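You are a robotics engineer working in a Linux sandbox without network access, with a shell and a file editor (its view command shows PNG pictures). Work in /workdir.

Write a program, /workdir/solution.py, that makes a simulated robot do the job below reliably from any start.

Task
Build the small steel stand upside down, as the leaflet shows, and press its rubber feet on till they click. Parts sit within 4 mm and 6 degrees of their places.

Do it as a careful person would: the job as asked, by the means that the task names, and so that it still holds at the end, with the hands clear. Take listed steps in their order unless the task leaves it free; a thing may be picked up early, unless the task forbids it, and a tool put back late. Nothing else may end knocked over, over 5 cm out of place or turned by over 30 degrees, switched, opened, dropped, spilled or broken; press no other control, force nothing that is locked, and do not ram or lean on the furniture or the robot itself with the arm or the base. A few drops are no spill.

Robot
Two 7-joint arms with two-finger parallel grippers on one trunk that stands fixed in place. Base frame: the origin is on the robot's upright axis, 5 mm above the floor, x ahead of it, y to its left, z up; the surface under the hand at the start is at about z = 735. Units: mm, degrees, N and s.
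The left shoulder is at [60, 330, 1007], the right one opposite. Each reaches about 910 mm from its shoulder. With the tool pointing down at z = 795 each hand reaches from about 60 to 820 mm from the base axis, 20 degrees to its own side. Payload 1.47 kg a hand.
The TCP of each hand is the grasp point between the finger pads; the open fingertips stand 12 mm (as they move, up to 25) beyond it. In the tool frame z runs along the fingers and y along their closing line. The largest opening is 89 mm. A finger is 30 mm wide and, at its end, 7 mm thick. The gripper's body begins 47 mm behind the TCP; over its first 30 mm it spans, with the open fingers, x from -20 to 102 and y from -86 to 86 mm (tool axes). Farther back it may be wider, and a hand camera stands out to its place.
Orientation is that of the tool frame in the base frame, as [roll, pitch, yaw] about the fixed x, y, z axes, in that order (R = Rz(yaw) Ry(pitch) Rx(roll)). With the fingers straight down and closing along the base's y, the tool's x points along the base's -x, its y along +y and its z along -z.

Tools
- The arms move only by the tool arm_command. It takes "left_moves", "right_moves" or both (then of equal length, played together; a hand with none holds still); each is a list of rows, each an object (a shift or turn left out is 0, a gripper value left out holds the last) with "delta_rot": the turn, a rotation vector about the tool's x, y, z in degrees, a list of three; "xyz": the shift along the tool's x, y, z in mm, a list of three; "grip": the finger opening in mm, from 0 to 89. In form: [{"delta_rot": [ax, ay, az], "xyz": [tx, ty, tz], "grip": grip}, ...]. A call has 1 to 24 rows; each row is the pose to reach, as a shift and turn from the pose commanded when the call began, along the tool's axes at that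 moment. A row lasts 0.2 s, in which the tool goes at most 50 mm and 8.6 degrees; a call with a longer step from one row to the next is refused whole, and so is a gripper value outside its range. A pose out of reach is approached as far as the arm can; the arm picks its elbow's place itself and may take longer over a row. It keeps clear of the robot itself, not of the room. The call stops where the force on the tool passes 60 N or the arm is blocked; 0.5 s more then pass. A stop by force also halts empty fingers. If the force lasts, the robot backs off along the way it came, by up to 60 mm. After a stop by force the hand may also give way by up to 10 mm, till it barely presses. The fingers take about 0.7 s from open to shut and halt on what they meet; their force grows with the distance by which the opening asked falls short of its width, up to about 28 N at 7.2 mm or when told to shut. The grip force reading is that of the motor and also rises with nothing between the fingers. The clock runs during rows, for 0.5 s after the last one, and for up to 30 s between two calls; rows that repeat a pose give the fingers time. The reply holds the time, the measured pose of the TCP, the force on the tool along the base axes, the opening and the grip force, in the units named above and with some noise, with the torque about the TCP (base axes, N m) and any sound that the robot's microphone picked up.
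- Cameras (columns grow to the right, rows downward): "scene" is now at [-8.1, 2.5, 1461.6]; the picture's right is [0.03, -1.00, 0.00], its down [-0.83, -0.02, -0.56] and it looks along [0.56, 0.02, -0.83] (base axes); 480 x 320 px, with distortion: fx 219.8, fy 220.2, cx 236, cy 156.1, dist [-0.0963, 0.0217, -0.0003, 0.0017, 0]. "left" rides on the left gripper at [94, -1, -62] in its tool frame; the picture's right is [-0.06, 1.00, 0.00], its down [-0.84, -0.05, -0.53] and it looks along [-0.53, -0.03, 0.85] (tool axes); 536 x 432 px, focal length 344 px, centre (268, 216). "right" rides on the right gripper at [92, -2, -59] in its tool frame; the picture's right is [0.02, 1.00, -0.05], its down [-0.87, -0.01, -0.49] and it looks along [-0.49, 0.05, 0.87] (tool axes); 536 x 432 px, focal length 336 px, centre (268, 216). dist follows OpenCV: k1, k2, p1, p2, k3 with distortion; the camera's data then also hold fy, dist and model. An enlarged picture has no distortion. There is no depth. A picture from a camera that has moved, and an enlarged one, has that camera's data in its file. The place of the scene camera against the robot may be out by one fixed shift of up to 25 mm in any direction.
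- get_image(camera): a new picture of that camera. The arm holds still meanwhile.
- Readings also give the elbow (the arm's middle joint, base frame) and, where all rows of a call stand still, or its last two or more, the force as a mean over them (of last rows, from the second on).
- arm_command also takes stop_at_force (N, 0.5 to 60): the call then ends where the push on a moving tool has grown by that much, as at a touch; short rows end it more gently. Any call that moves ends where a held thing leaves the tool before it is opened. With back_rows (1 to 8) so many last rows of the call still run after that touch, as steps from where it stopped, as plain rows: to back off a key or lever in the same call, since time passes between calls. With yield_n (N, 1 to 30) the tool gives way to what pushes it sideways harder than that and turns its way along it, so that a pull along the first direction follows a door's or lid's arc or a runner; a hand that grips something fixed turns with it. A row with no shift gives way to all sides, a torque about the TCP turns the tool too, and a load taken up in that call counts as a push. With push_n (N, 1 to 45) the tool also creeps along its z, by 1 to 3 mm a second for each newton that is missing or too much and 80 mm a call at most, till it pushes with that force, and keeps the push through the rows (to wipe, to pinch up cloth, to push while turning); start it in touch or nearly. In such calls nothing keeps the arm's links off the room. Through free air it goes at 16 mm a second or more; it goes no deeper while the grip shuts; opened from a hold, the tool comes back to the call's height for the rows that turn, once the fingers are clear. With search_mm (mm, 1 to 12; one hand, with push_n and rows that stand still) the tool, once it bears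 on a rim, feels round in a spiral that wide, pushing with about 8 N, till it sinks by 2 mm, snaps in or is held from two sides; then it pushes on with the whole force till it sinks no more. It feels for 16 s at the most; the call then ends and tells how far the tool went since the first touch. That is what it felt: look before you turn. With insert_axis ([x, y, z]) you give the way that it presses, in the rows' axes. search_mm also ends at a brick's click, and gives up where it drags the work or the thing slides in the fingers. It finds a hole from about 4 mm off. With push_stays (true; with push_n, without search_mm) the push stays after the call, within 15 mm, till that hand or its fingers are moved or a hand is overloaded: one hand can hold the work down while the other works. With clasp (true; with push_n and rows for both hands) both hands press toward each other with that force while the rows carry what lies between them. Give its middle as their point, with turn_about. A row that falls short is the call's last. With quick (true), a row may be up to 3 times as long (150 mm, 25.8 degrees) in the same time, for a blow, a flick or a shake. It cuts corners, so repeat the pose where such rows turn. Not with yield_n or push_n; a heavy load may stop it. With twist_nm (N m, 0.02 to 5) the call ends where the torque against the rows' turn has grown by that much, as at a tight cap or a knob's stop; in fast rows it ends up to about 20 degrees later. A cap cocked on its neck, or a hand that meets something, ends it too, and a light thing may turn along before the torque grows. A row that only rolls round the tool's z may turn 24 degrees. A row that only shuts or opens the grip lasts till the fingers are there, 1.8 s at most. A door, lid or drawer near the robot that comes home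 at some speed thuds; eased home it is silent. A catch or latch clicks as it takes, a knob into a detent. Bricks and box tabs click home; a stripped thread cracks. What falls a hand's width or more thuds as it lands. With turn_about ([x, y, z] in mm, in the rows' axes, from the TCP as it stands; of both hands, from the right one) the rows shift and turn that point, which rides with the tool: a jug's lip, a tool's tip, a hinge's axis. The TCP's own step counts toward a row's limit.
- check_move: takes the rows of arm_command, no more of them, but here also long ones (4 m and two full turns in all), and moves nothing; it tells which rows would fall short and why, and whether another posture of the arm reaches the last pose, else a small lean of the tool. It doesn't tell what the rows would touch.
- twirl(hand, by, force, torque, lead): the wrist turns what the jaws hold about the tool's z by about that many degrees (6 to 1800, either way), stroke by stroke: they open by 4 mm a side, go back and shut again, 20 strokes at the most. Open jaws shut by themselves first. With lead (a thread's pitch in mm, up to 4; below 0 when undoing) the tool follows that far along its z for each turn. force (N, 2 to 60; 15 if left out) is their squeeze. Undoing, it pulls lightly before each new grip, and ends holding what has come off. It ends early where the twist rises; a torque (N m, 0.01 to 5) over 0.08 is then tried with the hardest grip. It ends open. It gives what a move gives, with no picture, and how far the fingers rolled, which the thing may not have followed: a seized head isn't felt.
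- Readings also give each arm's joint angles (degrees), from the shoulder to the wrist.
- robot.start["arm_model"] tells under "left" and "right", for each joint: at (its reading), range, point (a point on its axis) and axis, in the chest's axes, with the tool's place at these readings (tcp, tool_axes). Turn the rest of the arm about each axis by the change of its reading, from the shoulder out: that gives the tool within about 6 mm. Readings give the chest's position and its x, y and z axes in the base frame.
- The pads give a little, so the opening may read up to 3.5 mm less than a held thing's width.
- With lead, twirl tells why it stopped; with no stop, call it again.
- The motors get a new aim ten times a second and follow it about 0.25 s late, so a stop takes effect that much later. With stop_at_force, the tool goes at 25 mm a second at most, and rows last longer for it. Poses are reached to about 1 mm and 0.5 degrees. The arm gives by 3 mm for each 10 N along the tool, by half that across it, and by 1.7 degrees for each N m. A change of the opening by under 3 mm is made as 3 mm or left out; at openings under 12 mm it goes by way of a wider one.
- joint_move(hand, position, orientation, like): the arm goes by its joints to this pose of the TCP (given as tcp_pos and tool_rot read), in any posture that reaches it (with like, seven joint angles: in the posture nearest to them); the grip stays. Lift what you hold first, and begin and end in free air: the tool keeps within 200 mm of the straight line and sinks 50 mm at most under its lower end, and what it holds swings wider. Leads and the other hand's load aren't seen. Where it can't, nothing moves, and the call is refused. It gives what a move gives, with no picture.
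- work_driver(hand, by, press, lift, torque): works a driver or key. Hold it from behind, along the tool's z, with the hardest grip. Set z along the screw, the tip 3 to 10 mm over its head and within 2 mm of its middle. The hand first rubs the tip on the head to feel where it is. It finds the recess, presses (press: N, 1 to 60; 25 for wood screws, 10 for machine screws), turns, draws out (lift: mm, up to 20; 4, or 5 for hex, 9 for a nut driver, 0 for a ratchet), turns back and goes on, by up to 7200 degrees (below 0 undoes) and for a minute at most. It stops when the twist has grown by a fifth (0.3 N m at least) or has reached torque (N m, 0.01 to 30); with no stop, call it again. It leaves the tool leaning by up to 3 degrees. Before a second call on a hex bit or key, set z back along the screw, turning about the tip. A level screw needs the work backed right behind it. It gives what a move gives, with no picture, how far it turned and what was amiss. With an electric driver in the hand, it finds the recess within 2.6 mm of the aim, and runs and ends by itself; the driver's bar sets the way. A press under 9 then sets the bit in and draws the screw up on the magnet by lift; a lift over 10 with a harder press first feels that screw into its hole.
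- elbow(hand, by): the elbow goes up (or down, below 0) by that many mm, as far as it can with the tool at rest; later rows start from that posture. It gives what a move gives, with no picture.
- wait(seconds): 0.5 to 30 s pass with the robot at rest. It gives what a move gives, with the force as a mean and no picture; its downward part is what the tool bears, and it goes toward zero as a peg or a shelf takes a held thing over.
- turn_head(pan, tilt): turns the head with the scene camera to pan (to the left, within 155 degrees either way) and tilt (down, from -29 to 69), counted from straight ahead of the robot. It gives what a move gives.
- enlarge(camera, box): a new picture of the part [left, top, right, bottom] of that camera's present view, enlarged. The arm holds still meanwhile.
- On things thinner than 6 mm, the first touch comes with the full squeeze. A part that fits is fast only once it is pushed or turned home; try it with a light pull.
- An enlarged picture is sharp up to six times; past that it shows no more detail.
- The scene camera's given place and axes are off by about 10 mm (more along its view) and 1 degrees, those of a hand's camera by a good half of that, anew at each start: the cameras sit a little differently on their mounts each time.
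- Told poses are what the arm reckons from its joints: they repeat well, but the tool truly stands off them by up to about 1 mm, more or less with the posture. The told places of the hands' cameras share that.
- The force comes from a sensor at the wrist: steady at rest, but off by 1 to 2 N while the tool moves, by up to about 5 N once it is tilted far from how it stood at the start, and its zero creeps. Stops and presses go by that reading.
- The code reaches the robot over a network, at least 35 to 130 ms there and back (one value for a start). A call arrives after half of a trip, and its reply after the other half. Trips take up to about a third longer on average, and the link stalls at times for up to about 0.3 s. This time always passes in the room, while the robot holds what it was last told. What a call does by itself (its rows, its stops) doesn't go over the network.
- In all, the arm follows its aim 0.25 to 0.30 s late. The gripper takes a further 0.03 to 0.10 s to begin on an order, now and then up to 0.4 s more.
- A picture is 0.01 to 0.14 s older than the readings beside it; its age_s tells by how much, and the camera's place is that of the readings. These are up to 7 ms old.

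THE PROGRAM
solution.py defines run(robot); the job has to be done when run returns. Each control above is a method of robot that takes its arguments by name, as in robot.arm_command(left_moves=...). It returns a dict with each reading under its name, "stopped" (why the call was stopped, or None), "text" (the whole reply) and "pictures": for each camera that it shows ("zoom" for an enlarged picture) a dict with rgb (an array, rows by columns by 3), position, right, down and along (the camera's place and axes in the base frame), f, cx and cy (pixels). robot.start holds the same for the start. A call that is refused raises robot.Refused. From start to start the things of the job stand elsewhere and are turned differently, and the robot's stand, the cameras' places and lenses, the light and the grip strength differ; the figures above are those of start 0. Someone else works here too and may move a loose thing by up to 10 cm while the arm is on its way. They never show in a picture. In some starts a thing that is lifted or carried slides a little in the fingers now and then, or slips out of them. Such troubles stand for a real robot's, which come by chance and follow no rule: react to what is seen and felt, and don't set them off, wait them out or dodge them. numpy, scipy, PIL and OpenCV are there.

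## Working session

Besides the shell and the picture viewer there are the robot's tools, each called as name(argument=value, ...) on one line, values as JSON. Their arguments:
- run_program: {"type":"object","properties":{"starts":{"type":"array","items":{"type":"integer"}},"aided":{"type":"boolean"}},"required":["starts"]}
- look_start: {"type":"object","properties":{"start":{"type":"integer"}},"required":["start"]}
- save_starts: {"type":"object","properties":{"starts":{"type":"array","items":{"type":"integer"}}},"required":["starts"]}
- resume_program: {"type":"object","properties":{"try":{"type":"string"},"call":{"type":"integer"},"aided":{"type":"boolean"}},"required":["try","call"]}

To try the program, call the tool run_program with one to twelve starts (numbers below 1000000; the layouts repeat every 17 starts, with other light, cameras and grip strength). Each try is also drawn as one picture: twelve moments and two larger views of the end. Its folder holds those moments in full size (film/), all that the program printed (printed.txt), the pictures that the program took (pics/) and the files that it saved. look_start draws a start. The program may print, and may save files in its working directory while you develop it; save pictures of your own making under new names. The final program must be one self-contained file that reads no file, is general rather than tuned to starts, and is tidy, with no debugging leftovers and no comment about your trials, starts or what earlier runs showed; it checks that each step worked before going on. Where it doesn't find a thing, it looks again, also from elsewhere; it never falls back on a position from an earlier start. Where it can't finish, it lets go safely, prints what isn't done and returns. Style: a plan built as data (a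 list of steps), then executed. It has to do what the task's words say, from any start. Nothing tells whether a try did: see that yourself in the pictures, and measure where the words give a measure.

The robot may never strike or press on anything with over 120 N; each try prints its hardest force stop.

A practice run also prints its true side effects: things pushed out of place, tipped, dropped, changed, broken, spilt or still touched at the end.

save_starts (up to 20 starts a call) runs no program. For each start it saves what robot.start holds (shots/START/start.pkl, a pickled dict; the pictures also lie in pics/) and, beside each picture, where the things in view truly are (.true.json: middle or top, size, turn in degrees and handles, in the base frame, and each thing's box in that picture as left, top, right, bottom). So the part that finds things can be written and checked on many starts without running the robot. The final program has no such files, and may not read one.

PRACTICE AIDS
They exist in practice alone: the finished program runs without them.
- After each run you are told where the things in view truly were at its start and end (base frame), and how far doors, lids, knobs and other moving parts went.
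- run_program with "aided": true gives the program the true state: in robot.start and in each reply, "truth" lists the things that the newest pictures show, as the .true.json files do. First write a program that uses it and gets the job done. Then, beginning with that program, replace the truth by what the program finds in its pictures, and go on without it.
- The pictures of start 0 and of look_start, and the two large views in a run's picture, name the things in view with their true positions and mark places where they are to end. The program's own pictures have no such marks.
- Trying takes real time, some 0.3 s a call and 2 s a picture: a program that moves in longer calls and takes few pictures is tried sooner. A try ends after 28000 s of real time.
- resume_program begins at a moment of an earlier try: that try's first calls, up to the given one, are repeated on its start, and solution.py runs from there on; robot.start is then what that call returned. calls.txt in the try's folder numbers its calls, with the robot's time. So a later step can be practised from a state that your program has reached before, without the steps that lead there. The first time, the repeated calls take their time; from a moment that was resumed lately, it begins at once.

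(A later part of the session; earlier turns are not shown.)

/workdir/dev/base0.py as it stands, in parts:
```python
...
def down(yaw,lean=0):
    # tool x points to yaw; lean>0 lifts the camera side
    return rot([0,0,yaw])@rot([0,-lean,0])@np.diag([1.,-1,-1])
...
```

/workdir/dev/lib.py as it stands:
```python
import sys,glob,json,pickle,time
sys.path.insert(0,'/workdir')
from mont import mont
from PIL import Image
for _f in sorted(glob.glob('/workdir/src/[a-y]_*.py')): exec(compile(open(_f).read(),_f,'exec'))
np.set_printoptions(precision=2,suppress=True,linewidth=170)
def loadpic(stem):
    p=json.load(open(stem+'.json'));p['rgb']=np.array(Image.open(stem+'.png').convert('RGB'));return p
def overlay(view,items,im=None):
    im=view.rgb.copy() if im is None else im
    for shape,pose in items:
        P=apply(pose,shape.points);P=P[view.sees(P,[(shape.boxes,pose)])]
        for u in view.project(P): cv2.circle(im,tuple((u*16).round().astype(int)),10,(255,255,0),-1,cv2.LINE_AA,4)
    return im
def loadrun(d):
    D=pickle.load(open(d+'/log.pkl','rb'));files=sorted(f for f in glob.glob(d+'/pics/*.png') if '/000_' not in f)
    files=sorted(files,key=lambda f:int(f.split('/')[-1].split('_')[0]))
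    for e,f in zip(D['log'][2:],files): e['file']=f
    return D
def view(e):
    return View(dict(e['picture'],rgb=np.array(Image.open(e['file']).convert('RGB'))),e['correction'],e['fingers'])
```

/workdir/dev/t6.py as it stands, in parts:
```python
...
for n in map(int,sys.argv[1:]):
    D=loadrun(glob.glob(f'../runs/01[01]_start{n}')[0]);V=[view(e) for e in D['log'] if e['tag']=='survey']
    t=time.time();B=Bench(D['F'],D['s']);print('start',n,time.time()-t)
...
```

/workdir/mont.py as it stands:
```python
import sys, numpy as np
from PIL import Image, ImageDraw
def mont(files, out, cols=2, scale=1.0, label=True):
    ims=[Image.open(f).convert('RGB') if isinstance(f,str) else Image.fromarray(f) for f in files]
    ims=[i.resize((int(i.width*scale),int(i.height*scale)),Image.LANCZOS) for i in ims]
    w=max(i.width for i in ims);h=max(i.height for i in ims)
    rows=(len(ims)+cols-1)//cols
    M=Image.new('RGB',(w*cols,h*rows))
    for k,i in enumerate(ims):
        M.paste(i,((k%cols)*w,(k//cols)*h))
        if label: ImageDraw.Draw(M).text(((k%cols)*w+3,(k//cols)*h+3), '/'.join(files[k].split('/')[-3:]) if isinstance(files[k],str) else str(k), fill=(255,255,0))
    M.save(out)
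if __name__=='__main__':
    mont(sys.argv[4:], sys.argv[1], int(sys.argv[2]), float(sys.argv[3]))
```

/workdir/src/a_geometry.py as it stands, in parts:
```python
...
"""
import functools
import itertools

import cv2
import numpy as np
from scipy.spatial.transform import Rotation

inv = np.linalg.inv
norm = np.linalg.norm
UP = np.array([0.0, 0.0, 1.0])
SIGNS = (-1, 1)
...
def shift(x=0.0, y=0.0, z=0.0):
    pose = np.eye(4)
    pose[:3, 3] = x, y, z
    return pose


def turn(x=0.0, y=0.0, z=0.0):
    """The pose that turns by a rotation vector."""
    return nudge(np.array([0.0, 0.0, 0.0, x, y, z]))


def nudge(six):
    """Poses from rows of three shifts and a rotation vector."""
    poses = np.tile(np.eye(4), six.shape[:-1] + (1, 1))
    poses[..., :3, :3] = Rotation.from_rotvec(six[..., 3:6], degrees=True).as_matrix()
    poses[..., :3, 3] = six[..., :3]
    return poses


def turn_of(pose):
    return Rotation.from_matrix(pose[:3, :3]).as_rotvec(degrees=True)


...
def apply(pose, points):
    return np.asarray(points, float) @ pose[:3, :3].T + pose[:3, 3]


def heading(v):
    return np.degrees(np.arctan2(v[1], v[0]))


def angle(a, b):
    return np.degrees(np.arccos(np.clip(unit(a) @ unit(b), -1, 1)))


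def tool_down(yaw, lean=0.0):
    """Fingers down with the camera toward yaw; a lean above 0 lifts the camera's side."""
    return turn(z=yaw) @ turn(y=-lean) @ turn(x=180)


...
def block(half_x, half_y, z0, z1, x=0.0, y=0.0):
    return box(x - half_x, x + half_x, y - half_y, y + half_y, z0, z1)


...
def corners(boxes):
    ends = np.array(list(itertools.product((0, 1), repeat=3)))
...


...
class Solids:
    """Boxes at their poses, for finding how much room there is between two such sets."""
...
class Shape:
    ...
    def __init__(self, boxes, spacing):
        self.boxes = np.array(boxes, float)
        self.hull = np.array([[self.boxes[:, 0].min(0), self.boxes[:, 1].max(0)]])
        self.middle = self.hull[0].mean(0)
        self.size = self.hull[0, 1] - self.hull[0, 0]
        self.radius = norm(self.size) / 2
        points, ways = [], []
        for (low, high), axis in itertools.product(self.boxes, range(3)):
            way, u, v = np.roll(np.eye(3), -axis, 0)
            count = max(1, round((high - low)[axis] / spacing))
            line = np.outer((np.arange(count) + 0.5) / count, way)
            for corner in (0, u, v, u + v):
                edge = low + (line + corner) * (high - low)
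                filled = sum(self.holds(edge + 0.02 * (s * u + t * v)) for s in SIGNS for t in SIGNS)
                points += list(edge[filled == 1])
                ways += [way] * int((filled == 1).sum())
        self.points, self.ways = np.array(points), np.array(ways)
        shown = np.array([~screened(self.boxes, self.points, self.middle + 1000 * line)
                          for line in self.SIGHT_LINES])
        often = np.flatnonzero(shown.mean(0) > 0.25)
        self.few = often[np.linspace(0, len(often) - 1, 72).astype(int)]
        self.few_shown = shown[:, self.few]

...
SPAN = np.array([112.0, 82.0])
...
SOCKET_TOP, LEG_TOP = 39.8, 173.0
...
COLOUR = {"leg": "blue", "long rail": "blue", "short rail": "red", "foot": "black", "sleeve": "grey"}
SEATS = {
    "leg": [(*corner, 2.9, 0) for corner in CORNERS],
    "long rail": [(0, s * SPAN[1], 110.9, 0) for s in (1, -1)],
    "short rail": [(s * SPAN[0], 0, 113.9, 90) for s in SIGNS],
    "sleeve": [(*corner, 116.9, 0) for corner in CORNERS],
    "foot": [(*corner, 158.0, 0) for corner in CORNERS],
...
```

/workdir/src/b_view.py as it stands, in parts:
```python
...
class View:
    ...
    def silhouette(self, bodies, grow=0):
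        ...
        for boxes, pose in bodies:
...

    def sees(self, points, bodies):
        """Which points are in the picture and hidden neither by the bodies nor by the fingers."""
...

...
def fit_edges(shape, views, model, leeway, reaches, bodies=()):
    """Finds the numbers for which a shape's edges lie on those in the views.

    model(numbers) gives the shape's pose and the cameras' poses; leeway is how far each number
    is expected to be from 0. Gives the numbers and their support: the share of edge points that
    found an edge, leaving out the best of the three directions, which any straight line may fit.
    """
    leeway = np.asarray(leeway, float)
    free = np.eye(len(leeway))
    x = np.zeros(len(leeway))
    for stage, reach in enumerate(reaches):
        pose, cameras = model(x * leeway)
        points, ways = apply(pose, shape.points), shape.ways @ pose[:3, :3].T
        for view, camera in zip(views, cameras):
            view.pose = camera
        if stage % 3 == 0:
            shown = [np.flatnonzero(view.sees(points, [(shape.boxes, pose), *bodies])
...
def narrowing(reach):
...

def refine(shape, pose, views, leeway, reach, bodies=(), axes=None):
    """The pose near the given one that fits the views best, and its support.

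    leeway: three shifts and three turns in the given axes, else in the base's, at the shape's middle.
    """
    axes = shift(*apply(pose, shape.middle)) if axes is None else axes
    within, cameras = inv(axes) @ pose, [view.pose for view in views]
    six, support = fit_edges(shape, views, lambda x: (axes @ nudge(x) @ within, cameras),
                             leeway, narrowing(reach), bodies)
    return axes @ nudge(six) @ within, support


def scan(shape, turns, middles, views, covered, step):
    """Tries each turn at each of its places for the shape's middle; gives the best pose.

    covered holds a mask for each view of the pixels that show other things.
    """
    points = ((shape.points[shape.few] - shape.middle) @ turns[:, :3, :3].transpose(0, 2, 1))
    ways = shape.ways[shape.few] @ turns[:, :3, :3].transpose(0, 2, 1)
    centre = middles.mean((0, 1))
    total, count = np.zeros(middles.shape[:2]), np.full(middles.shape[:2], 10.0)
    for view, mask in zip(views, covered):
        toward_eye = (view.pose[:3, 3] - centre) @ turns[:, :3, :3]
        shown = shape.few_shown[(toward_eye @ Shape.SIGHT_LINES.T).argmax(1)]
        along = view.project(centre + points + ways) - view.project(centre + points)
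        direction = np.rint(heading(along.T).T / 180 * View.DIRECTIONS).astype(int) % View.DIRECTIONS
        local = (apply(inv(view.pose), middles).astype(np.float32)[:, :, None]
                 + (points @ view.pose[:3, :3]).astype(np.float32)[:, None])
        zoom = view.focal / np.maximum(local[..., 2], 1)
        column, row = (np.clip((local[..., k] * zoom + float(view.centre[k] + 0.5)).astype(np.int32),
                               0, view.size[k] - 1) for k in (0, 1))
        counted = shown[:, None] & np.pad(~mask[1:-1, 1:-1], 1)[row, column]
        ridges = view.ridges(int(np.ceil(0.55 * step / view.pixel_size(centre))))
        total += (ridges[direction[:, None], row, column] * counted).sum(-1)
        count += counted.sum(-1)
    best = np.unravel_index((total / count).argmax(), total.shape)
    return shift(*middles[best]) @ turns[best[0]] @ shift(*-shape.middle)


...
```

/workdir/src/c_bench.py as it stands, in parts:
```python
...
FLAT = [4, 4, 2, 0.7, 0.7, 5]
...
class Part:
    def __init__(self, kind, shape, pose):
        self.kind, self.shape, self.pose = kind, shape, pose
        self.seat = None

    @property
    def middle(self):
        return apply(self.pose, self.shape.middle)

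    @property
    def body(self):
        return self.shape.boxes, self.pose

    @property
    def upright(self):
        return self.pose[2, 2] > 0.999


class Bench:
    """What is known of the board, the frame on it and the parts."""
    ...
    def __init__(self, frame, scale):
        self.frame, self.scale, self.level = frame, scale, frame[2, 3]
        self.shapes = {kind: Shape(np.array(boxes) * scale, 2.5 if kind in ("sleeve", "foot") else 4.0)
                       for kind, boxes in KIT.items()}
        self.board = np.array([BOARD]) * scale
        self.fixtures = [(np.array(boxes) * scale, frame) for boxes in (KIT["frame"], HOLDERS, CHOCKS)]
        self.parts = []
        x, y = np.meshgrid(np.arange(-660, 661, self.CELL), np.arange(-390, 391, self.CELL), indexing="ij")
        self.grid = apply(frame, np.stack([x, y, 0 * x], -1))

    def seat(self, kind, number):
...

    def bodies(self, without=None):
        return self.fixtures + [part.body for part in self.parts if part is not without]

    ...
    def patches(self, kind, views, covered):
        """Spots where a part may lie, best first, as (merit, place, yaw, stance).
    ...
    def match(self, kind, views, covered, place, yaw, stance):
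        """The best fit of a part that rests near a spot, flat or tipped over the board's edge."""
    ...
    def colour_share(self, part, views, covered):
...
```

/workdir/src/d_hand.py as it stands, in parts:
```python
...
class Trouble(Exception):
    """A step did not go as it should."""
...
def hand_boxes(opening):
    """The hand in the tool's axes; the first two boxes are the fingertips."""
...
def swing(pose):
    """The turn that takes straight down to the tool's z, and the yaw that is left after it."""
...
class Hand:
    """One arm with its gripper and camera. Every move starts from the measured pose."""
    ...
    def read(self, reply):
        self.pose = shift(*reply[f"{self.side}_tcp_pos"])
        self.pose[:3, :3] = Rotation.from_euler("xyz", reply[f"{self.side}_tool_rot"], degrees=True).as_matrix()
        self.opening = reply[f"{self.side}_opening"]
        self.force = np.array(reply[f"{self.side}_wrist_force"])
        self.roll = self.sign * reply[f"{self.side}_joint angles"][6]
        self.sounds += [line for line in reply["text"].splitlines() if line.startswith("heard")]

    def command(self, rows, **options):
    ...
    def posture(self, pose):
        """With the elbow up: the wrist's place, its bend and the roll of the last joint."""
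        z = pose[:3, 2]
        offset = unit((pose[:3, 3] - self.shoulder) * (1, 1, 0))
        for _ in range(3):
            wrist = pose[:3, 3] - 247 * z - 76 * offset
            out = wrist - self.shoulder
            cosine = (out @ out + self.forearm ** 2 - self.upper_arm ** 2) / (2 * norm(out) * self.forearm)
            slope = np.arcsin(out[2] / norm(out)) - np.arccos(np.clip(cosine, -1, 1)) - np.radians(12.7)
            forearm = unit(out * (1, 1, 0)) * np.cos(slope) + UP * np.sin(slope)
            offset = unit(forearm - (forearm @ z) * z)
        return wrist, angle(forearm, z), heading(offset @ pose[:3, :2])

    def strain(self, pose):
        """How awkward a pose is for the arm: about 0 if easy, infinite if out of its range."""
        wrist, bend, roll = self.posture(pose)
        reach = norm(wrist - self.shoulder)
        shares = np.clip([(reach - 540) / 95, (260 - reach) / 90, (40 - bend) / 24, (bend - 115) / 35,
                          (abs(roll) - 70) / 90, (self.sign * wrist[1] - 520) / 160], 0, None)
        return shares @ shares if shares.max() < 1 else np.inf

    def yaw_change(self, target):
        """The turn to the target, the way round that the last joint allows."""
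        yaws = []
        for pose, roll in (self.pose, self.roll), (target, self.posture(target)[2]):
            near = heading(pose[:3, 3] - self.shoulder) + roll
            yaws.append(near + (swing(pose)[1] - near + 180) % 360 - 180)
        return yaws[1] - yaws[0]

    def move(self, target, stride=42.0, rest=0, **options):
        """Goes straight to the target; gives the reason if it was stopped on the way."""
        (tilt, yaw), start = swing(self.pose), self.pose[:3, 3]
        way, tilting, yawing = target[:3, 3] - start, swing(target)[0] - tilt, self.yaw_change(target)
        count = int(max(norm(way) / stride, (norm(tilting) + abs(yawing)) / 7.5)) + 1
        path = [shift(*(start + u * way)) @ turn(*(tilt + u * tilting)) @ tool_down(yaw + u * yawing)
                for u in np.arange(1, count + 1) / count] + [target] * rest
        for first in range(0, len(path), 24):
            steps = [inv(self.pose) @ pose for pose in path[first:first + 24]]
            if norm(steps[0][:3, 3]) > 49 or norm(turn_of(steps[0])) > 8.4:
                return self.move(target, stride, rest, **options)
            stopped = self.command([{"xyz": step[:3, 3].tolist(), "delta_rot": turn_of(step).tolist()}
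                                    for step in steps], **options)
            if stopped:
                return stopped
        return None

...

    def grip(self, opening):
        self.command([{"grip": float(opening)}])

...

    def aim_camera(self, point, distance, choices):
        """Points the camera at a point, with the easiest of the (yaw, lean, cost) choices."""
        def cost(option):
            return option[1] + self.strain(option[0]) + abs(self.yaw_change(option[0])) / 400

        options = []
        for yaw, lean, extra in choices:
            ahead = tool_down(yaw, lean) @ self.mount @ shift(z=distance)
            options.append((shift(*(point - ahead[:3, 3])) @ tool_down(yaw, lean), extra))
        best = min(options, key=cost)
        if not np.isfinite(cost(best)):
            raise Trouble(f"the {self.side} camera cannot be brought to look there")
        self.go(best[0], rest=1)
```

```bash
cd /workdir && python3 - <<'E'
s=open('src/b_view.py').read()
a=s.index("def refine("); b=s.index("def scan(")
s=s[:a]+'''def refine(shape, pose, views, leeway, reach, bodies=(), axes=None):
    """The pose near the given one that fits the views best, and its support.

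    leeway: three shifts and three turns in the given axes, else in the base's, at the shape's middle.
    Each camera is allowed to be a little off its told place.
    """
    axes = shift(*apply(pose, shape.middle)) if axes is None else axes
    within = inv(axes) @ pose

    def model(x):
        return axes @ nudge(x[:6]) @ within, [shift(*off) @ view.pose for off, view in zip(x[6:].reshape(-1, 3), views)]

    doubt = [0.1 + norm(view.pose[:3, 3] - axes[:3, 3]) / 600 for view in views]
    x, support = fit_edges(shape, views, model, [*leeway, *np.repeat(doubt, 3)], narrowing(reach), bodies)
    return model(x)[0], support


def best_fit(shape, pose, views, leeway, reach, bodies=(), axes=None):
    """Like refine, but also from poses round the given one, in case that one leads to the wrong edges."""
    axes = shift(*apply(pose, shape.middle)) if axes is None else axes
    best = refine(shape, pose, views, leeway, 1.8, bodies, axes)
    steps = [np.zeros(6)] + [s * step for step in np.diag(leeway) if step.max() > 1.5 for s in SIGNS]
    for step in steps:
        if best[1] > 0.85:
            break
        fit = refine(shape, axes @ nudge(step) @ inv(axes) @ pose, views, leeway, reach, bodies, axes)
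        if fit[1] > best[1] + 0.03:
            best = fit
    return best


'''+s[b:]
s=s.replace("""    leeway = np.asarray(leeway, float)
""","""    leeway, views = np.asarray(leeway, float), [copy.copy(view) for view in views]
""")
open('src/b_view.py','w').write(s)
s=open('src/a_geometry.py').read()
s=s.replace("import functools\n","import copy\nimport functools\n").replace("import itertools\n","import itertools\nfrom collections import namedtuple\n").replace("from scipy.spatial","from scipy.optimize import linear_sum_assignment\nfrom scipy.spatial")
s=s.replace("""        self.radius = norm(self.size) / 2
""","""        self.radius = norm(self.size) / 2
        self.flip = shift(*self.middle) @ turn(x=180) @ shift(*-self.middle)
""")
open('src/a_geometry.py','w').write(s)

s=open('src/c_bench.py').read()
s=s.replace("        self.parts = []\n","        self.parts, self.vacated = [], []\n")
s=s.replace("""    @property
    def upright(self):
        return self.pose[2, 2] > 0.999
""","""    @property
    def hull(self):
        return self.shape.hull, self.pose

    @property
    def upright(self):
        return angle(self.pose[:3, 2], UP) < 4

    def outline(self, margin):
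        return apply(self.pose, corners(self.shape.hull + [[-margin], [margin]]))
""")
s=s.replace("""    def bodies(self""","""    def loose(self, kind=None):
        return [part for part in self.parts if part.seat is None and kind in (None, part.kind)]

    def seated(self, kind):
        return {part.seat: part for part in self.parts if part.kind == kind and part.seat is not None}

    def missing(self):
        return [kind for kind in COLOUR if sum(part.kind == kind for part in self.parts) < len(SEATS[kind])]

    def forget(self, part):
        self.parts.remove(part)
        self.vacated.append(part.middle)

    def bodies(self""")
s+='''
    def find(self, kind, views):
        """Takes note of the parts of this kind that the views show and that are not known yet."""
        covered = [view.silhouette([*self.bodies(), view.fingers], 2) for view in views]
        finds = []
        for merit, *spot in self.patches(kind, views, covered)[:30]:
            pose, support = self.match(kind, views, covered, *spot)
            part = Part(kind, self.shapes[kind], pose)
            support -= 0.1 * sum(norm(place - part.middle) < 10 for place in self.vacated[-3:])
            if support > 0.33 and support + merit > 0.85 and self.colour_share(part, views, covered) > 0.55:
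                finds.append((support + merit / 2, part))
        for _, part in sorted(finds, key=lambda find: -find[0]):
            others = Solids(self.fixtures[:1] + [other.hull for other in self.parts])
            if kind in self.missing() and Solids([part.hull]).gaps(others)[0] > -6:
                self.parts.append(part)

    def review(self, views):
        """Forgets the loose parts that the views show to be gone, and looks for all that are missing."""
        for part in self.loose():
            edge, screens = apply(part.pose, part.shape.points[part.shape.few]), self.screens(part)
            showing = [view for view in views if view.sees(edge, screens).mean() > 0.7]
            if showing and refine(part.shape, part.pose, showing, FLAT, 3.5, screens)[1] < 0.25:
                self.forget(part)
'''
open('src/c_bench.py','w').write(s)

s=open('src/d_hand.py').read()
s=s.replace("""        self.roll = self.sign""","""        self.moment = np.array(reply[f"{self.side}_moment"])
        self.elbow = np.array(reply[f"{self.side}_elbow"])
        self.roll = self.sign""")
s=s.replace('''"""With the elbow up: the wrist's place, its bend and the roll of the last joint."""''','''"""With the elbow up: the wrist's place and the angles of its joints (twist, bend, roll)."""''')
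s=s.replace("""        return wrist, angle(forearm, z), heading(offset @ pose[:3, :2])""","""        twist = angle(np.cross(forearm, z), np.cross(UP, out))
        return wrist, twist, angle(forearm, z), heading(offset @ pose[:3, :2])""")
s=s.replace("wrist, bend, roll = self.posture(pose)","wrist, twist, bend, roll = self.posture(pose)").replace("self.posture(target)[2]","self.posture(target)[3]")
s=s.replace("""(260 - reach) / 90, (40 - bend) / 24, (bend - 115) / 35,
                          (abs(roll) - 70) / 90, (self.sign * wrist[1] - 520) / 160]""","""(370 - reach) / 190, (40 - bend) / 24, (bend - 115) / 35,
                          (twist - 50) / 65, (abs(roll) - 70) / 85, (self.sign * wrist[1] - 460) / 120]""")
a=s.index("    def move("); b=s.index("    def grip(")
s=s[:a]+'''    def path(self, target, stride):
        (tilt, yaw), start = swing(self.pose), self.pose[:3, 3]
        way, tilting, yawing = target[:3, 3] - start, swing(target)[0] - tilt, self.yaw_change(target)
        count = int(max(norm(way) / stride, (norm(tilting) + abs(yawing)) / 7.5)) + 1
        return [shift(*(start + u * way)) @ turn(*(tilt + u * tilting)) @ tool_down(yaw + u * yawing)
                for u in np.arange(1, count + 1) / count]

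    def follow(self, path, **options):
        steps = [inv(self.pose) @ pose for pose in path]
        return self.command([{"xyz": step[:3, 3].tolist(), "delta_rot": turn_of(step).tolist()} for step in steps],
                            **options)

    def go(self, target, stride=40.0, rest=0):
        """A straight move through free air that has to arrive; the elbow is kept from swinging out."""
        for _ in range(30):
            if self.sign * (self.elbow - self.shoulder)[1] > 175:
                self.read(self.robot.elbow(hand=self.side, by=120))
            path = self.path(target, stride)
            folded = any(norm(self.posture(pose)[0] - self.shoulder) < 350 for pose in path)
            rows = 3 if folded and norm(target[:2, 3] - self.pose[:2, 3]) > 60 else 20
            stopped = self.follow(path[:rows] if len(path) > rows else path + [target] * rest)
            if stopped:
                raise Trouble(f"the {self.side} arm {stopped}")
            if len(path) <= rows:
                if self.near(target, 5):
                    return
                self.follow(self.path(target, stride)[:20] + [target] * 0)
                if self.near(target, 5):
                    return
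                break
        raise Trouble(f"the {self.side} arm fell short of its aim")

    def near(self, target, distance):
        return norm(self.pose[:3, 3] - target[:3, 3]) < distance and norm(turn_of(inv(self.pose) @ target)) < 2

    def feel(self, target, stride, force):
        """A slow straight move that ends at a touch; tells whether there was one."""
        path = self.path(target, max(stride, norm(target[:3, 3] - self.pose[:3, 3]) / 22))
        return bool(self.follow(path[:24], stop_at_force=force))

    def line_up(self, target, points):
        """Trims the pose until the given points, in the tool's axes, are right above their aims."""
        for _ in range(6):
            if norm((apply(self.pose, points) - apply(target, points))[:, :2], axis=1).max() < 0.3:
                return
            self.follow(self.path(target, 10)[:20] + [target])

'''+s[b:]
s=s.replace("+ [target] * 0","")
a=s.index("    def aim_camera(")
s=s[:a]+'''    def viewpoint(self, point, distance, choices):
        """The easiest of the (yaw, lean, cost) choices for pointing the camera at a point, as (cost, pose)."""
        options = []
        for yaw, lean, cost in choices:
            ahead = tool_down(yaw, lean) @ self.mount @ shift(z=distance)
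            pose = shift(*(point - ahead[:3, 3])) @ tool_down(yaw, lean)
            options.append((cost + self.strain(pose) + abs(self.yaw_change(pose)) / 400, pose))
        return min(options, key=lambda option: option[0])
'''
open('src/d_hand.py','w').write(s)
E
cat > src/e_plan.py <<'E'


# ---------------------------------------------------------------------------- choosing grasps

PAD = 13.0
APPROACH = 45.0
Grasp = namedtuple("Grasp", "cost pose")
Stance = namedtuple("Stance", "cost likeness opening")
Carry = namedtuple("Carry", "cost hand grasp pick place")


def likenesses(part):
    """The turns that leave a part looking the same."""
    turns = [turn(z=yaw) for yaw in range(0, 360, 180 if "rail" in part.kind else 90)]
    return turns + [part.shape.flip @ each for each in turns if part.kind == "sleeve"]


def grip_width(part):
    return 2 * part.shape.boxes[0, 1, 1]


def grasps(part):
    """Poses of the tool in the part's axes, best first. The pads' middle is PAD beyond the TCP."""
    top, options = part.shape.size[2], []
    for lean in range(-30, 31, 10) if "rail" in part.kind else range(-60, 91, 15):
        hang = 12 * np.cos(np.radians(lean)) + 15 * abs(np.sin(np.radians(lean)))
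        if "rail" in part.kind:
            best = 20 if part.kind == "long rail" else 5
            spots = [(best + x, hang + z, abs(x) / 30 + (z - 2) / 4 + (lean / 25) ** 2)
                     for x in (0, -20, 20) for z in (2, 5)]
        elif part.kind == "leg":
            spots = [(0, top - 22, 2.0 * (lean > 30))]
        else:
            deep = top - 10 if part.kind == "sleeve" else min(hang + 3.5, top + 2.5)
            spots = [(x, deep + z, abs(x) / 25 + abs(z) / 25) for x in (0, -9, 9) for z in (0, -7, 3)]
        options += [Grasp(cost + abs(lean) / 120, shift(x, 0, z) @ tool_down(0, lean) @ shift(z=-PAD))
                    for x, z, cost in spots]
    return sorted(options, key=lambda grasp: grasp.cost)


@functools.lru_cache(None)
def hand_solids(opening):
    return Solids([(hand_boxes(opening), np.eye(4))])


class Room:
    """The space that a hand has among the given bodies, coming straight from above."""

    def __init__(self, bench, bodies, hands):
        self.bench, self.hands = bench, hands
        self.ceiling = bench.level + LEG_TOP * bench.scale + 40
        pillars = [(boxes - [[0, 0, 200 * (pose[2, 2] > 0.995)], [0, 0, 0]], pose) for boxes, pose in bodies]
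        robot = [(np.array([block(75, 75, -300, 0)]), shift(*hand.shoulder)) for hand in hands]
        self.things = Solids(pillars + robot)
        table = np.array([block(2000, 2000, -100, bench.board[0, 0, 2])])
        self.ground = Solids([(bench.board, bench.frame), (table, bench.frame)])

    def crowding(self, tool, opening):
        """About 0 where the hand has plenty of room, infinite where it would touch something."""
        solids = hand_solids(opening)
        finger = np.arange(len(solids.half)) < 4
        if (solids.gaps(self.ground, tool) < np.where(finger, 1.0, 8.0)).any():
            return np.inf
        gaps = np.minimum(*(solids.gaps(self.things, tool @ shift(z=-back)) for back in (0, APPROACH)))
        tight = np.clip(np.where(finger, (7 - gaps) / 6, (18 - gaps) / 14), 0, None).max()
        points = apply(tool @ shift(z=-APPROACH / 2), corners(hand_boxes(opening))).reshape(-1, 3)
        local = apply(inv(self.bench.frame), points)
        ends, far_side = (np.column_stack([abs(local[:, 0]), local[:, 1]]) - self.bench.board[0, 1, :2]).T
        overhang = np.minimum(np.maximum(ends - 30, far_side - local[:, 2] / 4), 2 * (280 - local[:, 2])).max()
        return 1.5 * tight ** 2 + (max(overhang, 0) / 70) ** 2 if tight < 1 else np.inf

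    def raised(self, tool, points):
        """The tool lifted so that the hand and the given points, in its axes, pass over everything."""
        points = np.vstack([corners(hand_boxes(30)).reshape(-1, 3), np.reshape(points, (-1, 3))])
        return shift(z=max(self.ceiling - apply(tool, points)[:, 2].min(), 0)) @ tool

    def stances(self, part, pose, grasp, spares):
        """For each hand, the best way to hold the part at this pose by this grasp."""
        best = {hand: Stance(np.inf, None, None) for hand in self.hands}
        for likeness in likenesses(part):
            tool = pose @ likeness @ grasp
            if tool[2, 2] > 0.05:
                continue
            above = self.raised(tool, apply(inv(grasp), corners(part.shape.hull)))
            strains = {hand: hand.strain(tool) + hand.strain(above) for hand in self.hands}
            if all(strains[hand] >= best[hand].cost for hand in self.hands):
                continue
            openings = [round(grip_width(part)) + spare for spare in spares]
            crowding, opening = min((self.crowding(tool, opening) + (openings[0] - opening) / 25, opening)
                                    for opening in openings)
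            for hand, strain in strains.items():
                if strain + crowding < best[hand].cost:
                    best[hand] = Stance(strain + crowding, likeness, opening)
        return best

    def carry(self, part, start, end):
        """The best hand and grasp for taking a part from one pose to another; its cost may be infinite."""
        best = Carry(np.inf, None, None, None, None)
        for grasp in grasps(part):
            if grasp.cost > best.cost:
                break
            picks = self.stances(part, start, grasp.pose, (20, 13, 8))
            if grasp.cost + min(pick.cost for pick in picks.values()) >= best.cost:
                continue
            for hand, place in self.stances(part, end, grasp.pose, (14, 8)).items():
                cost = grasp.cost + picks[hand].cost + place.cost
                if cost < best.cost:
                    best = Carry(cost, hand, grasp.pose, picks[hand], place)
        return best
E
cat > dev/t8.py <<'E'
from lib import *
class Rb: pass
for n in map(int,sys.argv[1:]):
    D=loadrun(glob.glob(f'../runs/01[01]_start{n}')[0]);V=[view(e) for e in D['log'] if e['tag']=='survey']
    import os
    B=Bench(D['F'],D['s']);c=f'/tmp/parts{n}.pkl';t=time.time()
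    if os.path.exists(c): B.parts=[Part(k,B.shapes[k],p) for k,p in pickle.load(open(c,'rb'))]
    else:
        for kind in COLOUR: B.find(kind,V)
        pickle.dump([(p.kind,p.pose) for p in B.parts],open(c,'wb'))
    r=Rb();r.start=pickle.load(open('../shots/18/start.pkl','rb'));H=[Hand(r,'left'),Hand(r,'right')]
    print('start',n,B.missing(),round(time.time()-t,1));t=time.time()
    for kind in SEATS:
        L=B.loose(kind);S=[B.seat(kind,k) for k in range(len(SEATS[kind]))]
        cost=[[norm(x[:3,3]-min(H,key=lambda h:norm(h.shoulder-p.middle)).shoulder)**2+.2*norm(x[:3,3]-p.middle)**2 for x in S] for p in L];o=[]
        for i,j in zip(*linear_sum_assignment(cost)):
            p=L[i];c=Room(B,B.bodies(p),H).carry(p,p.pose,S[j])
            o.append(f"[{c.cost:.1f} {c.hand.side[0]} l{heading([-c.grasp[2,2],c.grasp[0,2]]):.0f} o{c.pick.opening}{'' if p.upright else ' t%.0f'%angle(p.pose[:3,2],UP)}]" if c.hand else f"[NONE {p.middle.round()} t{angle(p.pose[:3,2],UP):.0f}]")
            p.pose=S[j];p.seat=j
        print(' ',kind,*o)
    print(round(time.time()-t,1))
E
cd dev; python3 t8.py 9 18 20 24 25 32
```

```text
start 9 [] 10.3
  leg [0.9 r l15 o39] [0.2 r l15 o39] [0.3 l l15 o39] [1.4 l l30 o39]
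  long rail [0.4 l l10 o50] [4.6 r l-30 o50]
  short rail [NONE [735. -73. 766.] t0] [2.1 r l-10 o50 t5]
  sleeve [1.1 l l-15 o45] [0.5 r l0 o45] [0.9 r l15 o45] [1.1 l l15 o45]
  foot [0.1 r l-15 o46] [0.0 l l0 o46] [0.5 l l15 o46] [0.4 r l-30 o46]
2.1
start 18 [] 8.5
  leg [0.0 l l0 o39] [0.2 l l15 o39] [0.1 r l0 o39] [0.1 r l-15 o39]
  long rail [0.0 r l0 o50] [0.3 r l0 o50]
  short rail [1.0 r l0 o50] [2.3 r l10 o50 t9]
  sleeve [0.5 r l0 o44] [1.4 r l-15 o44] [0.6 r l0 o44] [2.4 l l-60 o44 t90]
  foot [0.1 l l0 o46] [0.4 r l0 o46] [0.5 l l15 o46] [0.3 r l-30 o46]
2.0
start 20 [] 10.6
  leg [0.4 r l15 o39] [0.3 r l0 o39] [0.0 l l0 o39] [0.3 l l15 o39]
  long rail [0.0 l l0 o50] [3.7 l l10 o50]
  short rail [2.3 r l10 o50] [NONE [ 747. -191.  749.] t30]
  sleeve [1.1 r l-30 o45] [1.0 l l-30 o45] [0.6 r l-15 o45] [0.8 l l0 o45]
  foot [0.4 l l-30 o46] [0.2 r l0 o46] [0.1 l l-15 o46] [0.3 r l-15 o46]
2.7
start 24 [] 10.5
  leg [0.1 r l-15 o39] [0.0 l l0 o39] [0.0 r l0 o39] [0.0 l l0 o39]
  long rail [0.7 r l0 o50] [NONE [232. 183. 763.] t11]
  short rail [2.3 r l10 o50 t7] [2.7 r l10 o50 t6]
  sleeve [2.0 l l-30 o44] [0.8 l l15 o44] [0.5 r l0 o44] [9.6 r l75 o44 t90]
  foot [0.2 r l-15 o46] [0.2 l l-15 o46] [0.3 l l-15 o46] [7.1 l l-60 o46 t90]
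2.3
start 25 [] 10.4
  leg [0.2 r l15 o39] [0.0 r l0 o39] [0.2 l l15 o39] [0.0 l l0 o39]
  long rail [0.7 l l0 o51] [0.2 r l0 o51]
  short rail [0.7 r l0 o44] [1.2 r l-10 o51 t6]
  sleeve [0.5 r l0 o45] [2.6 l l15 o45] [0.7 r l-30 o45] [0.5 l l0 o45]
  foot [1.2 r l15 o47] [2.2 r l-60 o47 t35] [0.3 l l-30 o47] [5.9 l l90 o47 t90]
3.1
start 32 [] 12.1
  leg [0.6 l l15 o38] [0.2 l l15 o38] [0.2 r l15 o38] [0.6 r l15 o38]
  long rail [2.3 l l10 o50] [0.5 l l0 o38]
  short rail [NONE [ 732. -145.  759.] t1] [0.2 r l0 o50]
  sleeve [0.6 r l0 o44] [1.0 r l-30 o44] [2.3 l l-45 o44 t89] [1.6 r l-30 o44]
  foot [0.2 l l-15 o46] [2.2 l l45 o46] [NONE [734.  75. 761.] t1] [0.6 l l-30 o46 t42]
4.1
```

```bash
cd /workdir && cat > src/e_plan.py <<'E'


# ---------------------------------------------------------------------------- choosing grasps

PAD, TIP = 13.0, 25.0
APPROACH = 45.0
Grasp = namedtuple("Grasp", "cost pose width rolls")
Stance = namedtuple("Stance", "cost likeness tool opening")
Carry = namedtuple("Carry", "cost hand grasp pick place", defaults=(np.inf, None, None, None, None))


def likenesses(part):
    """The turns that leave a part looking the same."""
    turns = [turn(z=yaw) for yaw in range(0, 360, 180 if "rail" in part.kind else 90)]
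    return turns + [part.shape.flip @ each for each in turns if part.kind == "sleeve"]


def grasps(part):
    """Poses of the tool in the part's axes, best first. The pads' middle is PAD beyond the TCP.

    A rail can also be pinched by one flange. The tool may then come in rolled, as the flange
    turns to lie flat between the pads.
    """
    top, width, options = part.shape.size[2], 2 * part.shape.boxes[0, 1, 1], []

    def add(cost, spot, width, rolls=(0,)):
        pose = shift(*spot) @ tool_down(0, lean) @ shift(z=-PAD)
        options.append(Grasp(cost + abs(lean) / 120, pose, width, rolls))

    for lean in range(-30, 31, 10) if "rail" in part.kind else range(-60, 91, 15):
        hang = (TIP - PAD) * np.cos(np.radians(lean)) + 15 * abs(np.sin(np.radians(lean)))
        if "rail" in part.kind:
            for x in (10, -10, 30, -30):
                cost = (abs(x) - 10) / 25 + 0.2 * (x < 0) + (lean / 25) ** 2
                add(cost, (x, 0, hang + 2), width)
                add(cost + 0.7, (x, 0, hang + 5), width)
                for s in SIGNS:
                    add(cost + 2, (x, s * (width / 2 - 1.2), hang + 4), 2.4, (0, 15 * s, 30 * s))
        elif part.kind == "leg":
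            add(2.0 * (lean > 30), (0, 0, top - 22), width)
        else:
            deep = top - 10 if part.kind == "sleeve" else hang + 3.5
            for x, z in itertools.product((0, -9, 9), (0, -7, 3)):
                add((abs(x) + abs(z)) / 25, (x, 0, deep + z), width)
    return sorted(options, key=lambda grasp: grasp.cost)


@functools.lru_cache(None)
def hand_solids(opening):
    return Solids([(hand_boxes(opening), np.eye(4))])


class Room:
    """The space that the hands have among the given bodies, coming straight from above."""

    def __init__(self, bench, bodies, hands):
        self.bench, self.hands = bench, hands
        pillars = [(boxes - [[0, 0, 200 * (pose[2, 2] > 0.999)], [0, 0, 0]], pose) for boxes, pose in bodies]
        robot = [(np.array([block(70, 70, -300, 0)]), shift(*hand.shoulder)) for hand in hands]
        self.things = Solids(pillars + robot)
        table = np.array([block(2000, 2000, -100, bench.board[0, 0, 2])])
        self.ground = Solids([(bench.board, bench.frame), (table, bench.frame)])

    def crowding(self, tool, opening):
        """About 0 where the hand has plenty of room, infinite where it would touch something.

        Reaching out past the board also counts, as other things stand there.
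        """
        solids = hand_solids(opening)
        finger = np.arange(len(solids.half)) < 4
        if (solids.gaps(self.ground, tool) < np.where(finger, 1.0, 8.0)).any():
            return np.inf
        gaps = np.minimum(*(solids.gaps(self.things, tool @ shift(z=-back)) for back in (0, APPROACH)))
        tight = np.clip(np.where(finger, (7 - gaps) / 6, (18 - gaps) / 14), 0, None).max()
        x, y, z = apply(inv(self.bench.frame) @ tool, corners(hand_boxes(opening))).reshape(-1, 3).T
        ends, far_side, _ = self.bench.board[0, 1]
        overhang = np.minimum(np.maximum(abs(x) - ends - 30, y - far_side - z / 4), 2 * (280 - z)).max()
        return 1.5 * tight ** 2 + (max(overhang, 0) / 70) ** 2 if tight < 1 else np.inf

    def stances(self, part, pose, grasp, rolls, spares):
        """For each hand, the best way to meet the part at this pose by this grasp."""
        best = {hand: Stance(np.inf, None, None, None) for hand in self.hands}
        openings = sorted({max(round(grasp.width) + spare, 14) for spare in spares})
        for likeness, roll in itertools.product(likenesses(part), rolls):
            held = grasp.pose @ shift(z=TIP) @ turn(x=-roll) @ shift(z=-TIP)
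            tool = pose @ likeness @ held
            strains = {hand: hand.strain(tool) + abs(roll) / 60 for hand in self.hands if tool[2, 2] < 0.05}
            strains = {hand: strain for hand, strain in strains.items() if strain < best[hand].cost}
            for opening in openings if strains else ():
                crowding = self.crowding(tool, opening) + (openings[-1] - opening) / 25
                for hand, strain in strains.items():
                    if strain + crowding < best[hand].cost:
                        best[hand] = Stance(strain + crowding, likeness, held, opening)
        return best

    def carry(self, part, start, end):
        """The best hand and grasp for taking a part from one pose to another; its cost may be infinite."""
        best = Carry()
        for grasp in grasps(part):
            if grasp.cost > best.cost:
                break
            picks = self.stances(part, start, grasp, grasp.rolls, (20, 13, 8))
            if grasp.cost + min(pick.cost for pick in picks.values()) >= best.cost:
                continue
            for hand, place in self.stances(part, end, grasp, (0,), (14, 8)).items():
                cost = grasp.cost + picks[hand].cost + place.cost
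                if cost < best.cost:
                    best = Carry(cost, hand, grasp, picks[hand], place)
        return best

    def free_spots(self, part, stance):
        """Poses on the board, well apart, where the part would lie in the clear; the nearest first."""
        bench, spots = self.bench, []
        solid = Solids([(part.shape.hull, np.eye(4))])
        for x, y, yaw in itertools.product(range(-360, 361, 20), range(-140, 101, 20), (0, 90, 180)):
            orientation = turn(z=yaw) @ stance
            half = abs(orientation[:3, :3]) @ part.shape.size / 2
            on_board = (np.abs([x, y]) + half[:2] + 12 < bench.board[0, 1, :2]).all()
            aside = (np.abs([x, y]) - half[:2] - SPAN * bench.scale).max()
            if on_board and aside > 35:
                pose = bench.frame @ shift(x, y, half[2]) @ orientation @ shift(*-part.shape.middle)
                gap = solid.gaps(self.things, pose, 50.0)[0]
                if gap > 14:
                    spots.append((norm(pose[:3, 3] - part.middle) / 15 - gap - min(aside, 130) / 3, pose))
        apart = []
        for _, pose in sorted(spots, key=lambda spot: spot[0]):
            if all(norm(pose[:3, 3] - other[:3, 3]) > 120 or not np.allclose(pose[:3, :3], other[:3, :3])
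                   for other in apart):
                apart.append(pose)
        return apart[:6]

    def detour(self, part, end, later):
        """The best way to set a part down elsewhere so that, in the room there is later, it can go to its end.

        Gives the cost, the carry and the pose where it is set down.
        """
        best = np.inf, None, None
        for stance in [np.eye(4)] + [turn(y=90)] * ("rail" not in part.kind and not part.upright):
            for spot in self.free_spots(part, stance):
                second = later.carry(part, spot, end)
                first = self.carry(part, part.pose, spot) if second.cost < best[0] else Carry()
                if first.cost + second.cost < best[0]:
                    best = first.cost + second.cost, first, spot
        return best
E
python3 - <<'E'
s=open('/workdir/dev/t8.py').read()
s=s.replace("c.grasp[2,2],c.grasp[0,2]","c.grasp.pose[2,2],c.grasp.pose[0,2]")
s=s.replace("            p.pose=S[j]","""            if c.cost<3: o.pop()
            else:
                t1=time.time();d=Room(B,B.fixtures+[b for q,b in B0 if q is not p],H).detour(p,S[j],Room(B,B.bodies(p),H));c=d[1]
                o.append(f"-> {d[0]:.1f} {time.time()-t1:.0f}s"+(f" first {c.cost:.1f} {c.hand.side[0]} w{c.grasp.width:.0f} l{heading([-c.grasp.pose[2,2],c.grasp.pose[0,2]]):.0f} {c.grasp.pose[:3,3].round()} toolz {(p.pose@c.pick.likeness@c.pick.tool)[:3,2]} to {d[2][:3,3].round()} z{d[2][:3,2].round()}" if c else ''))
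            p.pose=S[j]""").replace("    for kind in SEATS:","    B0=[(p,p.body) for p in B.parts]\n    for kind in SEATS:").replace("        print(' ',kind","        if o: print(' ',kind")
open('/workdir/dev/t8.py','w').write(s)
E
cd dev; python3 t8.py 9 18 20 24 25 32
```

```text
start 9 [] 0.0
  short rail [5.5 r l20 o15] -> 2.1 1s first 1.9 r w30 l10 [-12.   0.  29.] toolz [-0.    0.17 -0.98] to [479. 268. 760.] z[0. 0. 1.]
3.0
start 18 [] 0.0
1.7
start 20 [] 0.0
  short rail [3.3 r l0 o22 t30] -> 3.5 1s first 3.4 r w2 l0 [10. 14. 29.] toolz [ 0.   -0.01 -1.  ] to [ 511. -397.  747.] z[0. 0. 1.]
3.6
start 24 [] 0.0
  sleeve [8.1 r l75 o44 t90] -> 7.4 9s first 5.6 r w24 l90 [-13.   0.  21.] toolz [ 0.  0. -1.] to [ 447. -259.  768.] z[-0.  1.  0.]
  foot [6.0 l l-60 o46 t90] -> 8.1 4s first 6.4 l w26 l90 [-22.   0.  19.] toolz [ 0. -0. -1.] to [363. 329. 770.] z[ 0. -1. -0.]
15.2
start 25 [] 0.0
  foot [4.8 l l90 o47 t90] -> 5.8 4s first 4.1 l w27 l90 [-13.   0.  12.] toolz [ 0.01 -0.   -1.  ] to [440. 283. 760.] z[-0. -1.  0.]
6.2
start 32 [] 0.0
  foot [NONE [734.  75. 761.] t1] -> 1.2 2s first 0.9 l w26 l15 [-3.  0. 32.] toolz [ 0.12 -0.22 -0.97] to [533. 328. 752.] z[0. 0. 1.]
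5.1
```

```bash
cd /workdir && wc -l src/* && sed -n '/^class Hand/,$p' src/d_hand.py && grep -n "elbow\|moment" runs/005_start0/printed.txt | head -5; grep -h "stopped" runs/005_start0/*.txt runs/006_start0/*.txt | cut -c1-260 | head -8
```

```text
  199 src/a_geometry.py
  265 src/b_view.py
  169 src/c_bench.py
  169 src/d_hand.py
  144 src/e_plan.py
  946 total
class Hand:
    """One arm with its gripper and camera. Every move starts from the measured pose."""

    def __init__(self, robot, side):
        self.robot, self.side = robot, side
        self.sign = 1 if side == "left" else -1
        self.sounds = []
        joints = np.array(robot.start["arm_model"][side]["point"])
        self.shoulder = robot.start["chest position"] + joints[1]
        self.upper_arm, self.forearm = norm(joints[3] - joints[1]), norm(joints[4] - joints[3])
        self.read(robot.start)
        self.correction = np.eye(4)
        self.lens = View(robot.start["pictures"][side], self.correction, None)
        self.told_mount = inv(self.pose) @ self.lens.told

    @property
    def mount(self):
        return self.told_mount @ self.correction

    def read(self, reply):
        self.pose = shift(*reply[f"{self.side}_tcp_pos"])
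        self.pose[:3, :3] = Rotation.from_euler("xyz", reply[f"{self.side}_tool_rot"], degrees=True).as_matrix()
        self.opening = reply[f"{self.side}_opening"]
        self.force = np.array(reply[f"{self.side}_wrist_force"])
        self.moment = np.array(reply[f"{self.side}_moment"])
        self.elbow = np.array(reply[f"{self.side}_elbow"])
        self.roll = self.sign * reply[f"{self.side}_joint angles"][6]
        self.sounds += [line for line in reply["text"].splitlines() if line.startswith("heard")]

    def command(self, rows, **options):
        reply = self.robot.arm_command(**{f"{self.side}_moves": rows}, **options)
        self.read(reply)
        return reply["stopped"]

    def posture(self, pose):
        """With the elbow up: the wrist's place and the angles of its joints (twist, bend, roll)."""
        z = pose[:3, 2]
        offset = unit((pose[:3, 3] - self.shoulder) * (1, 1, 0))
        for _ in range(3):
            wrist = pose[:3, 3] - 247 * z - 76 * offset
            out = wrist - self.shoulder
            cosine = (out @ out + self.forearm ** 2 - self.upper_arm ** 2) / (2 * norm(out) * self.forearm)
            slope = np.arcsin(out[2] / norm(out)) - np.arccos(np.clip(cosine, -1, 1)) - np.radians(12.7)
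            forearm = unit(out * (1, 1, 0)) * np.cos(slope) + UP * np.sin(slope)
            offset = unit(forearm - (forearm @ z) * z)
        twist = angle(np.cross(forearm, z), np.cross(UP, out))
        return wrist, twist, angle(forearm, z), heading(offset @ pose[:3, :2])

    def strain(self, pose):
        """How awkward a pose is for the arm: about 0 if easy, infinite if out of its range."""
        wrist, twist, bend, roll = self.posture(pose)
        reach = norm(wrist - self.shoulder)
        shares = np.clip([(reach - 540) / 95, (370 - reach) / 190, (40 - bend) / 24, (bend - 115) / 35,
                          (twist - 50) / 65, (abs(roll) - 70) / 85, (self.sign * wrist[1] - 460) / 120], 0, None)
        return shares @ shares if shares.max() < 1 else np.inf

    def yaw_change(self, target):
        """The turn to the target, the way round that the last joint allows."""
        yaws = []
        for pose, roll in (self.pose, self.roll), (target, self.posture(target)[3]):
            near = heading(pose[:3, 3] - self.shoulder) + roll
            yaws.append(near + (swing(pose)[1] - near + 180) % 360 - 180)
        return yaws[1] - yaws[0]

    def path(self, target, stride):
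        (tilt, yaw), start = swing(self.pose), self.pose[:3, 3]
        way, tilting, yawing = target[:3, 3] - start, swing(target)[0] - tilt, self.yaw_change(target)
        count = int(max(norm(way) / stride, (norm(tilting) + abs(yawing)) / 7.5)) + 1
        return [shift(*(start + u * way)) @ turn(*(tilt + u * tilting)) @ tool_down(yaw + u * yawing)
                for u in np.arange(1, count + 1) / count]

    def follow(self, path, **options):
        steps = [inv(self.pose) @ pose for pose in path]
        return self.command([{"xyz": step[:3, 3].tolist(), "delta_rot": turn_of(step).tolist()} for step in steps],
                            **options)

    def go(self, target, stride=40.0, rest=0):
        """A straight move through free air that has to arrive; the elbow is kept from swinging out."""
        for _ in range(30):
            if self.sign * (self.elbow - self.shoulder)[1] > 175:
                self.read(self.robot.elbow(hand=self.side, by=120))
            path = self.path(target, stride)
            folded = any(norm(self.posture(pose)[0] - self.shoulder) < 350 for pose in path)
            rows = 3 if folded and norm(target[:2, 3] - self.pose[:2, 3]) > 60 else 20
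            stopped = self.follow(path[:rows] if len(path) > rows else path + [target] * rest)
            if stopped:
                raise Trouble(f"the {self.side} arm {stopped}")
            if len(path) <= rows:
                if self.near(target, 5):
                    return
                self.follow(self.path(target, stride)[:20] )
                if self.near(target, 5):
                    return
                break
        raise Trouble(f"the {self.side} arm fell short of its aim")

    def near(self, target, distance):
        return norm(self.pose[:3, 3] - target[:3, 3]) < distance and norm(turn_of(inv(self.pose) @ target)) < 2

    def feel(self, target, stride, force):
        """A slow straight move that ends at a touch; tells whether there was one."""
        path = self.path(target, max(stride, norm(target[:3, 3] - self.pose[:3, 3]) / 22))
        return bool(self.follow(path[:24], stop_at_force=force))

    def line_up(self, target, points):
        """Trims the pose until the given points, in the tool's axes, are right above their aims."""
        for _ in range(6):
            if norm((apply(self.pose, points) - apply(target, points))[:, :2], axis=1).max() < 0.3:
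                return
            self.follow(self.path(target, 10)[:20] + [target])

    def grip(self, opening):
        self.command([{"grip": float(opening)}])

    def look(self, points=None):
        """A picture: the whole view, or the part round the given points enlarged."""
        if points is None:
            picture = self.robot.get_image(camera=self.side)["pictures"][self.side]
        else:
            size = self.lens.size
            pixels = np.clip(self.lens.project(points, self.pose @ self.mount).reshape(-1, 2), 0, size)
            half = size / 2 * np.clip((np.ptp(pixels, axis=0) / size).max(), 1 / 6, 0.98)
            middle = np.clip((pixels.min(0) + pixels.max(0)) / 2, half, size - half)
            part = [int(round(edge)) for edge in (*(middle - half), *(middle + half))]
            picture = self.robot.enlarge(camera=self.side, box=part)["pictures"]["zoom"]
        fingers = hand_boxes(self.opening + 1.5)[:6] + [[-1, 0, 0], [1, 0, 1]]
        return View(picture, self.correction, (fingers, self.pose))

    def viewpoint(self, point, distance, choices):
        """The easiest of the (yaw, lean, cost) choices for pointing the camera at a point, as (cost, pose)."""
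        options = []
        for yaw, lean, cost in choices:
            ahead = tool_down(yaw, lean) @ self.mount @ shift(z=distance)
            pose = shift(*(point - ahead[:3, 3])) @ tool_down(yaw, lean)
            options.append((cost + self.strain(pose) + abs(self.yaw_change(pose)) / 400, pose))
        return min(options, key=lambda option: option[0])
7:   >> t: 8.3 | right_tcp_pos: [544.9, -340.7, 897.8] | right_wrist_force: [-0.2, -0.3, 0.3] | right_mean force: [-0.19, -0.17, 0.32] | right_moment: [0.02, -0.04, 0.0] | right_opening: 18.7 | right_grasp_force: 27.6 | right joints allow a turn about the tool's z of: [280.0, -70.0]
9:   >> t: 10.3 | right_tcp_pos: [545.4, -340.6, 968.3] | right_wrist_force: [-0.1, 0.3, -1.2] | right_mean force: [-0.3, 0.25, -1.18] | right_moment: [-0.05, -0.01, 0.0] | right_opening: 18.7 | right_grasp_force: 27.8 | right joints allow a turn about the tool's z of: [270.0, -70.0]
20:   >> t: 19.3 | right_tcp_pos: [398.9, -163.5, 900.6] | right_wrist_force: [-0.9, -0.3, 2.9] | right_moment: [0.01, 0.04, 0.0] | right_opening: 18.7 | right_grasp_force: 27.8 | right joints allow a turn about the tool's z of: [290.0, -110.0]
23:   >> t: 21.1 | right_tcp_pos: [398.8, -163.5, 900.6] | right_wrist_force: [-0.1, 0.1, 0.3] | right_mean force: [-0.17, 0.09, 0.31] | right_moment: [-0.02, -0.02, 0.01] | right_opening: 50.4 | right_grasp_force: 0.1 | right joints allow a turn about the tool's z of: [290.0, -110.0]
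33:   >> t: 28.6 | right_tcp_pos: [619.7, -331.9, 897.7] | right_wrist_force: [-0.5, 0.0, 0.5] | right_mean force: [-0.41, -0.06, 0.45] | right_moment: [0.0, -0.07, 0.0] | right_opening: 18.7 | right_grasp_force: 28.2 | right joints allow a turn about the tool's z of: [310.0, -80.0]
go right t=73.4 at [ 485.7 -152.1  879.9] err [-0.09  1.06  3.75] [-0.05  0.02  0.03] F [-0.1 -0.2  0.1] open 30.4 stopped in row 17 (right hand): the force on the tool changed by as much as was asked; the commanded pose now lies on the row's line, as far alon
   >> right_moment: [-0.01, 0.13, 0.0] | right_grasp_force: 28.0 | stopped in row 17 (right hand): the force on the tool changed by as much as was asked; the commanded pose now lies on the row's line, as far along as the tool got
go right t=94.3 at [ 398.7 -162.9  896.5] err [0.33 0.21 3.08] [ 0.22 -0.25  0.32] F [-0.2 -0.2  0.5] open 24.5 stopped in row 16 (right hand): the force on the tool changed by as much as was asked; the commanded pose now lies on the row's line, as far along a
   >> right_moment: [0.03, -0.02, 0.01] | right_grasp_force: 28.0 | stopped in row 16 (right hand): the force on the tool changed by as much as was asked; the commanded pose now lies on the row's line, as far along as the tool got
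go right t=113.8 at [ 398.  -164.7  929. ] err [-0.6  -0.46  5.38] [-0.16 -0.09 -0.02] F [ 0.5 -0.1  0.4] open 26.5 stopped in row 6 (right hand): the force on the tool changed by as much as was asked; the commanded pose now lies on the row's line, as far alon
   >> right_moment: [0.04, 0.01, 0.01] | right_grasp_force: 27.1 | stopped in row 6 (right hand): the force on the tool changed by as much as was asked; the commanded pose now lies on the row's line, as far along as the tool got
```

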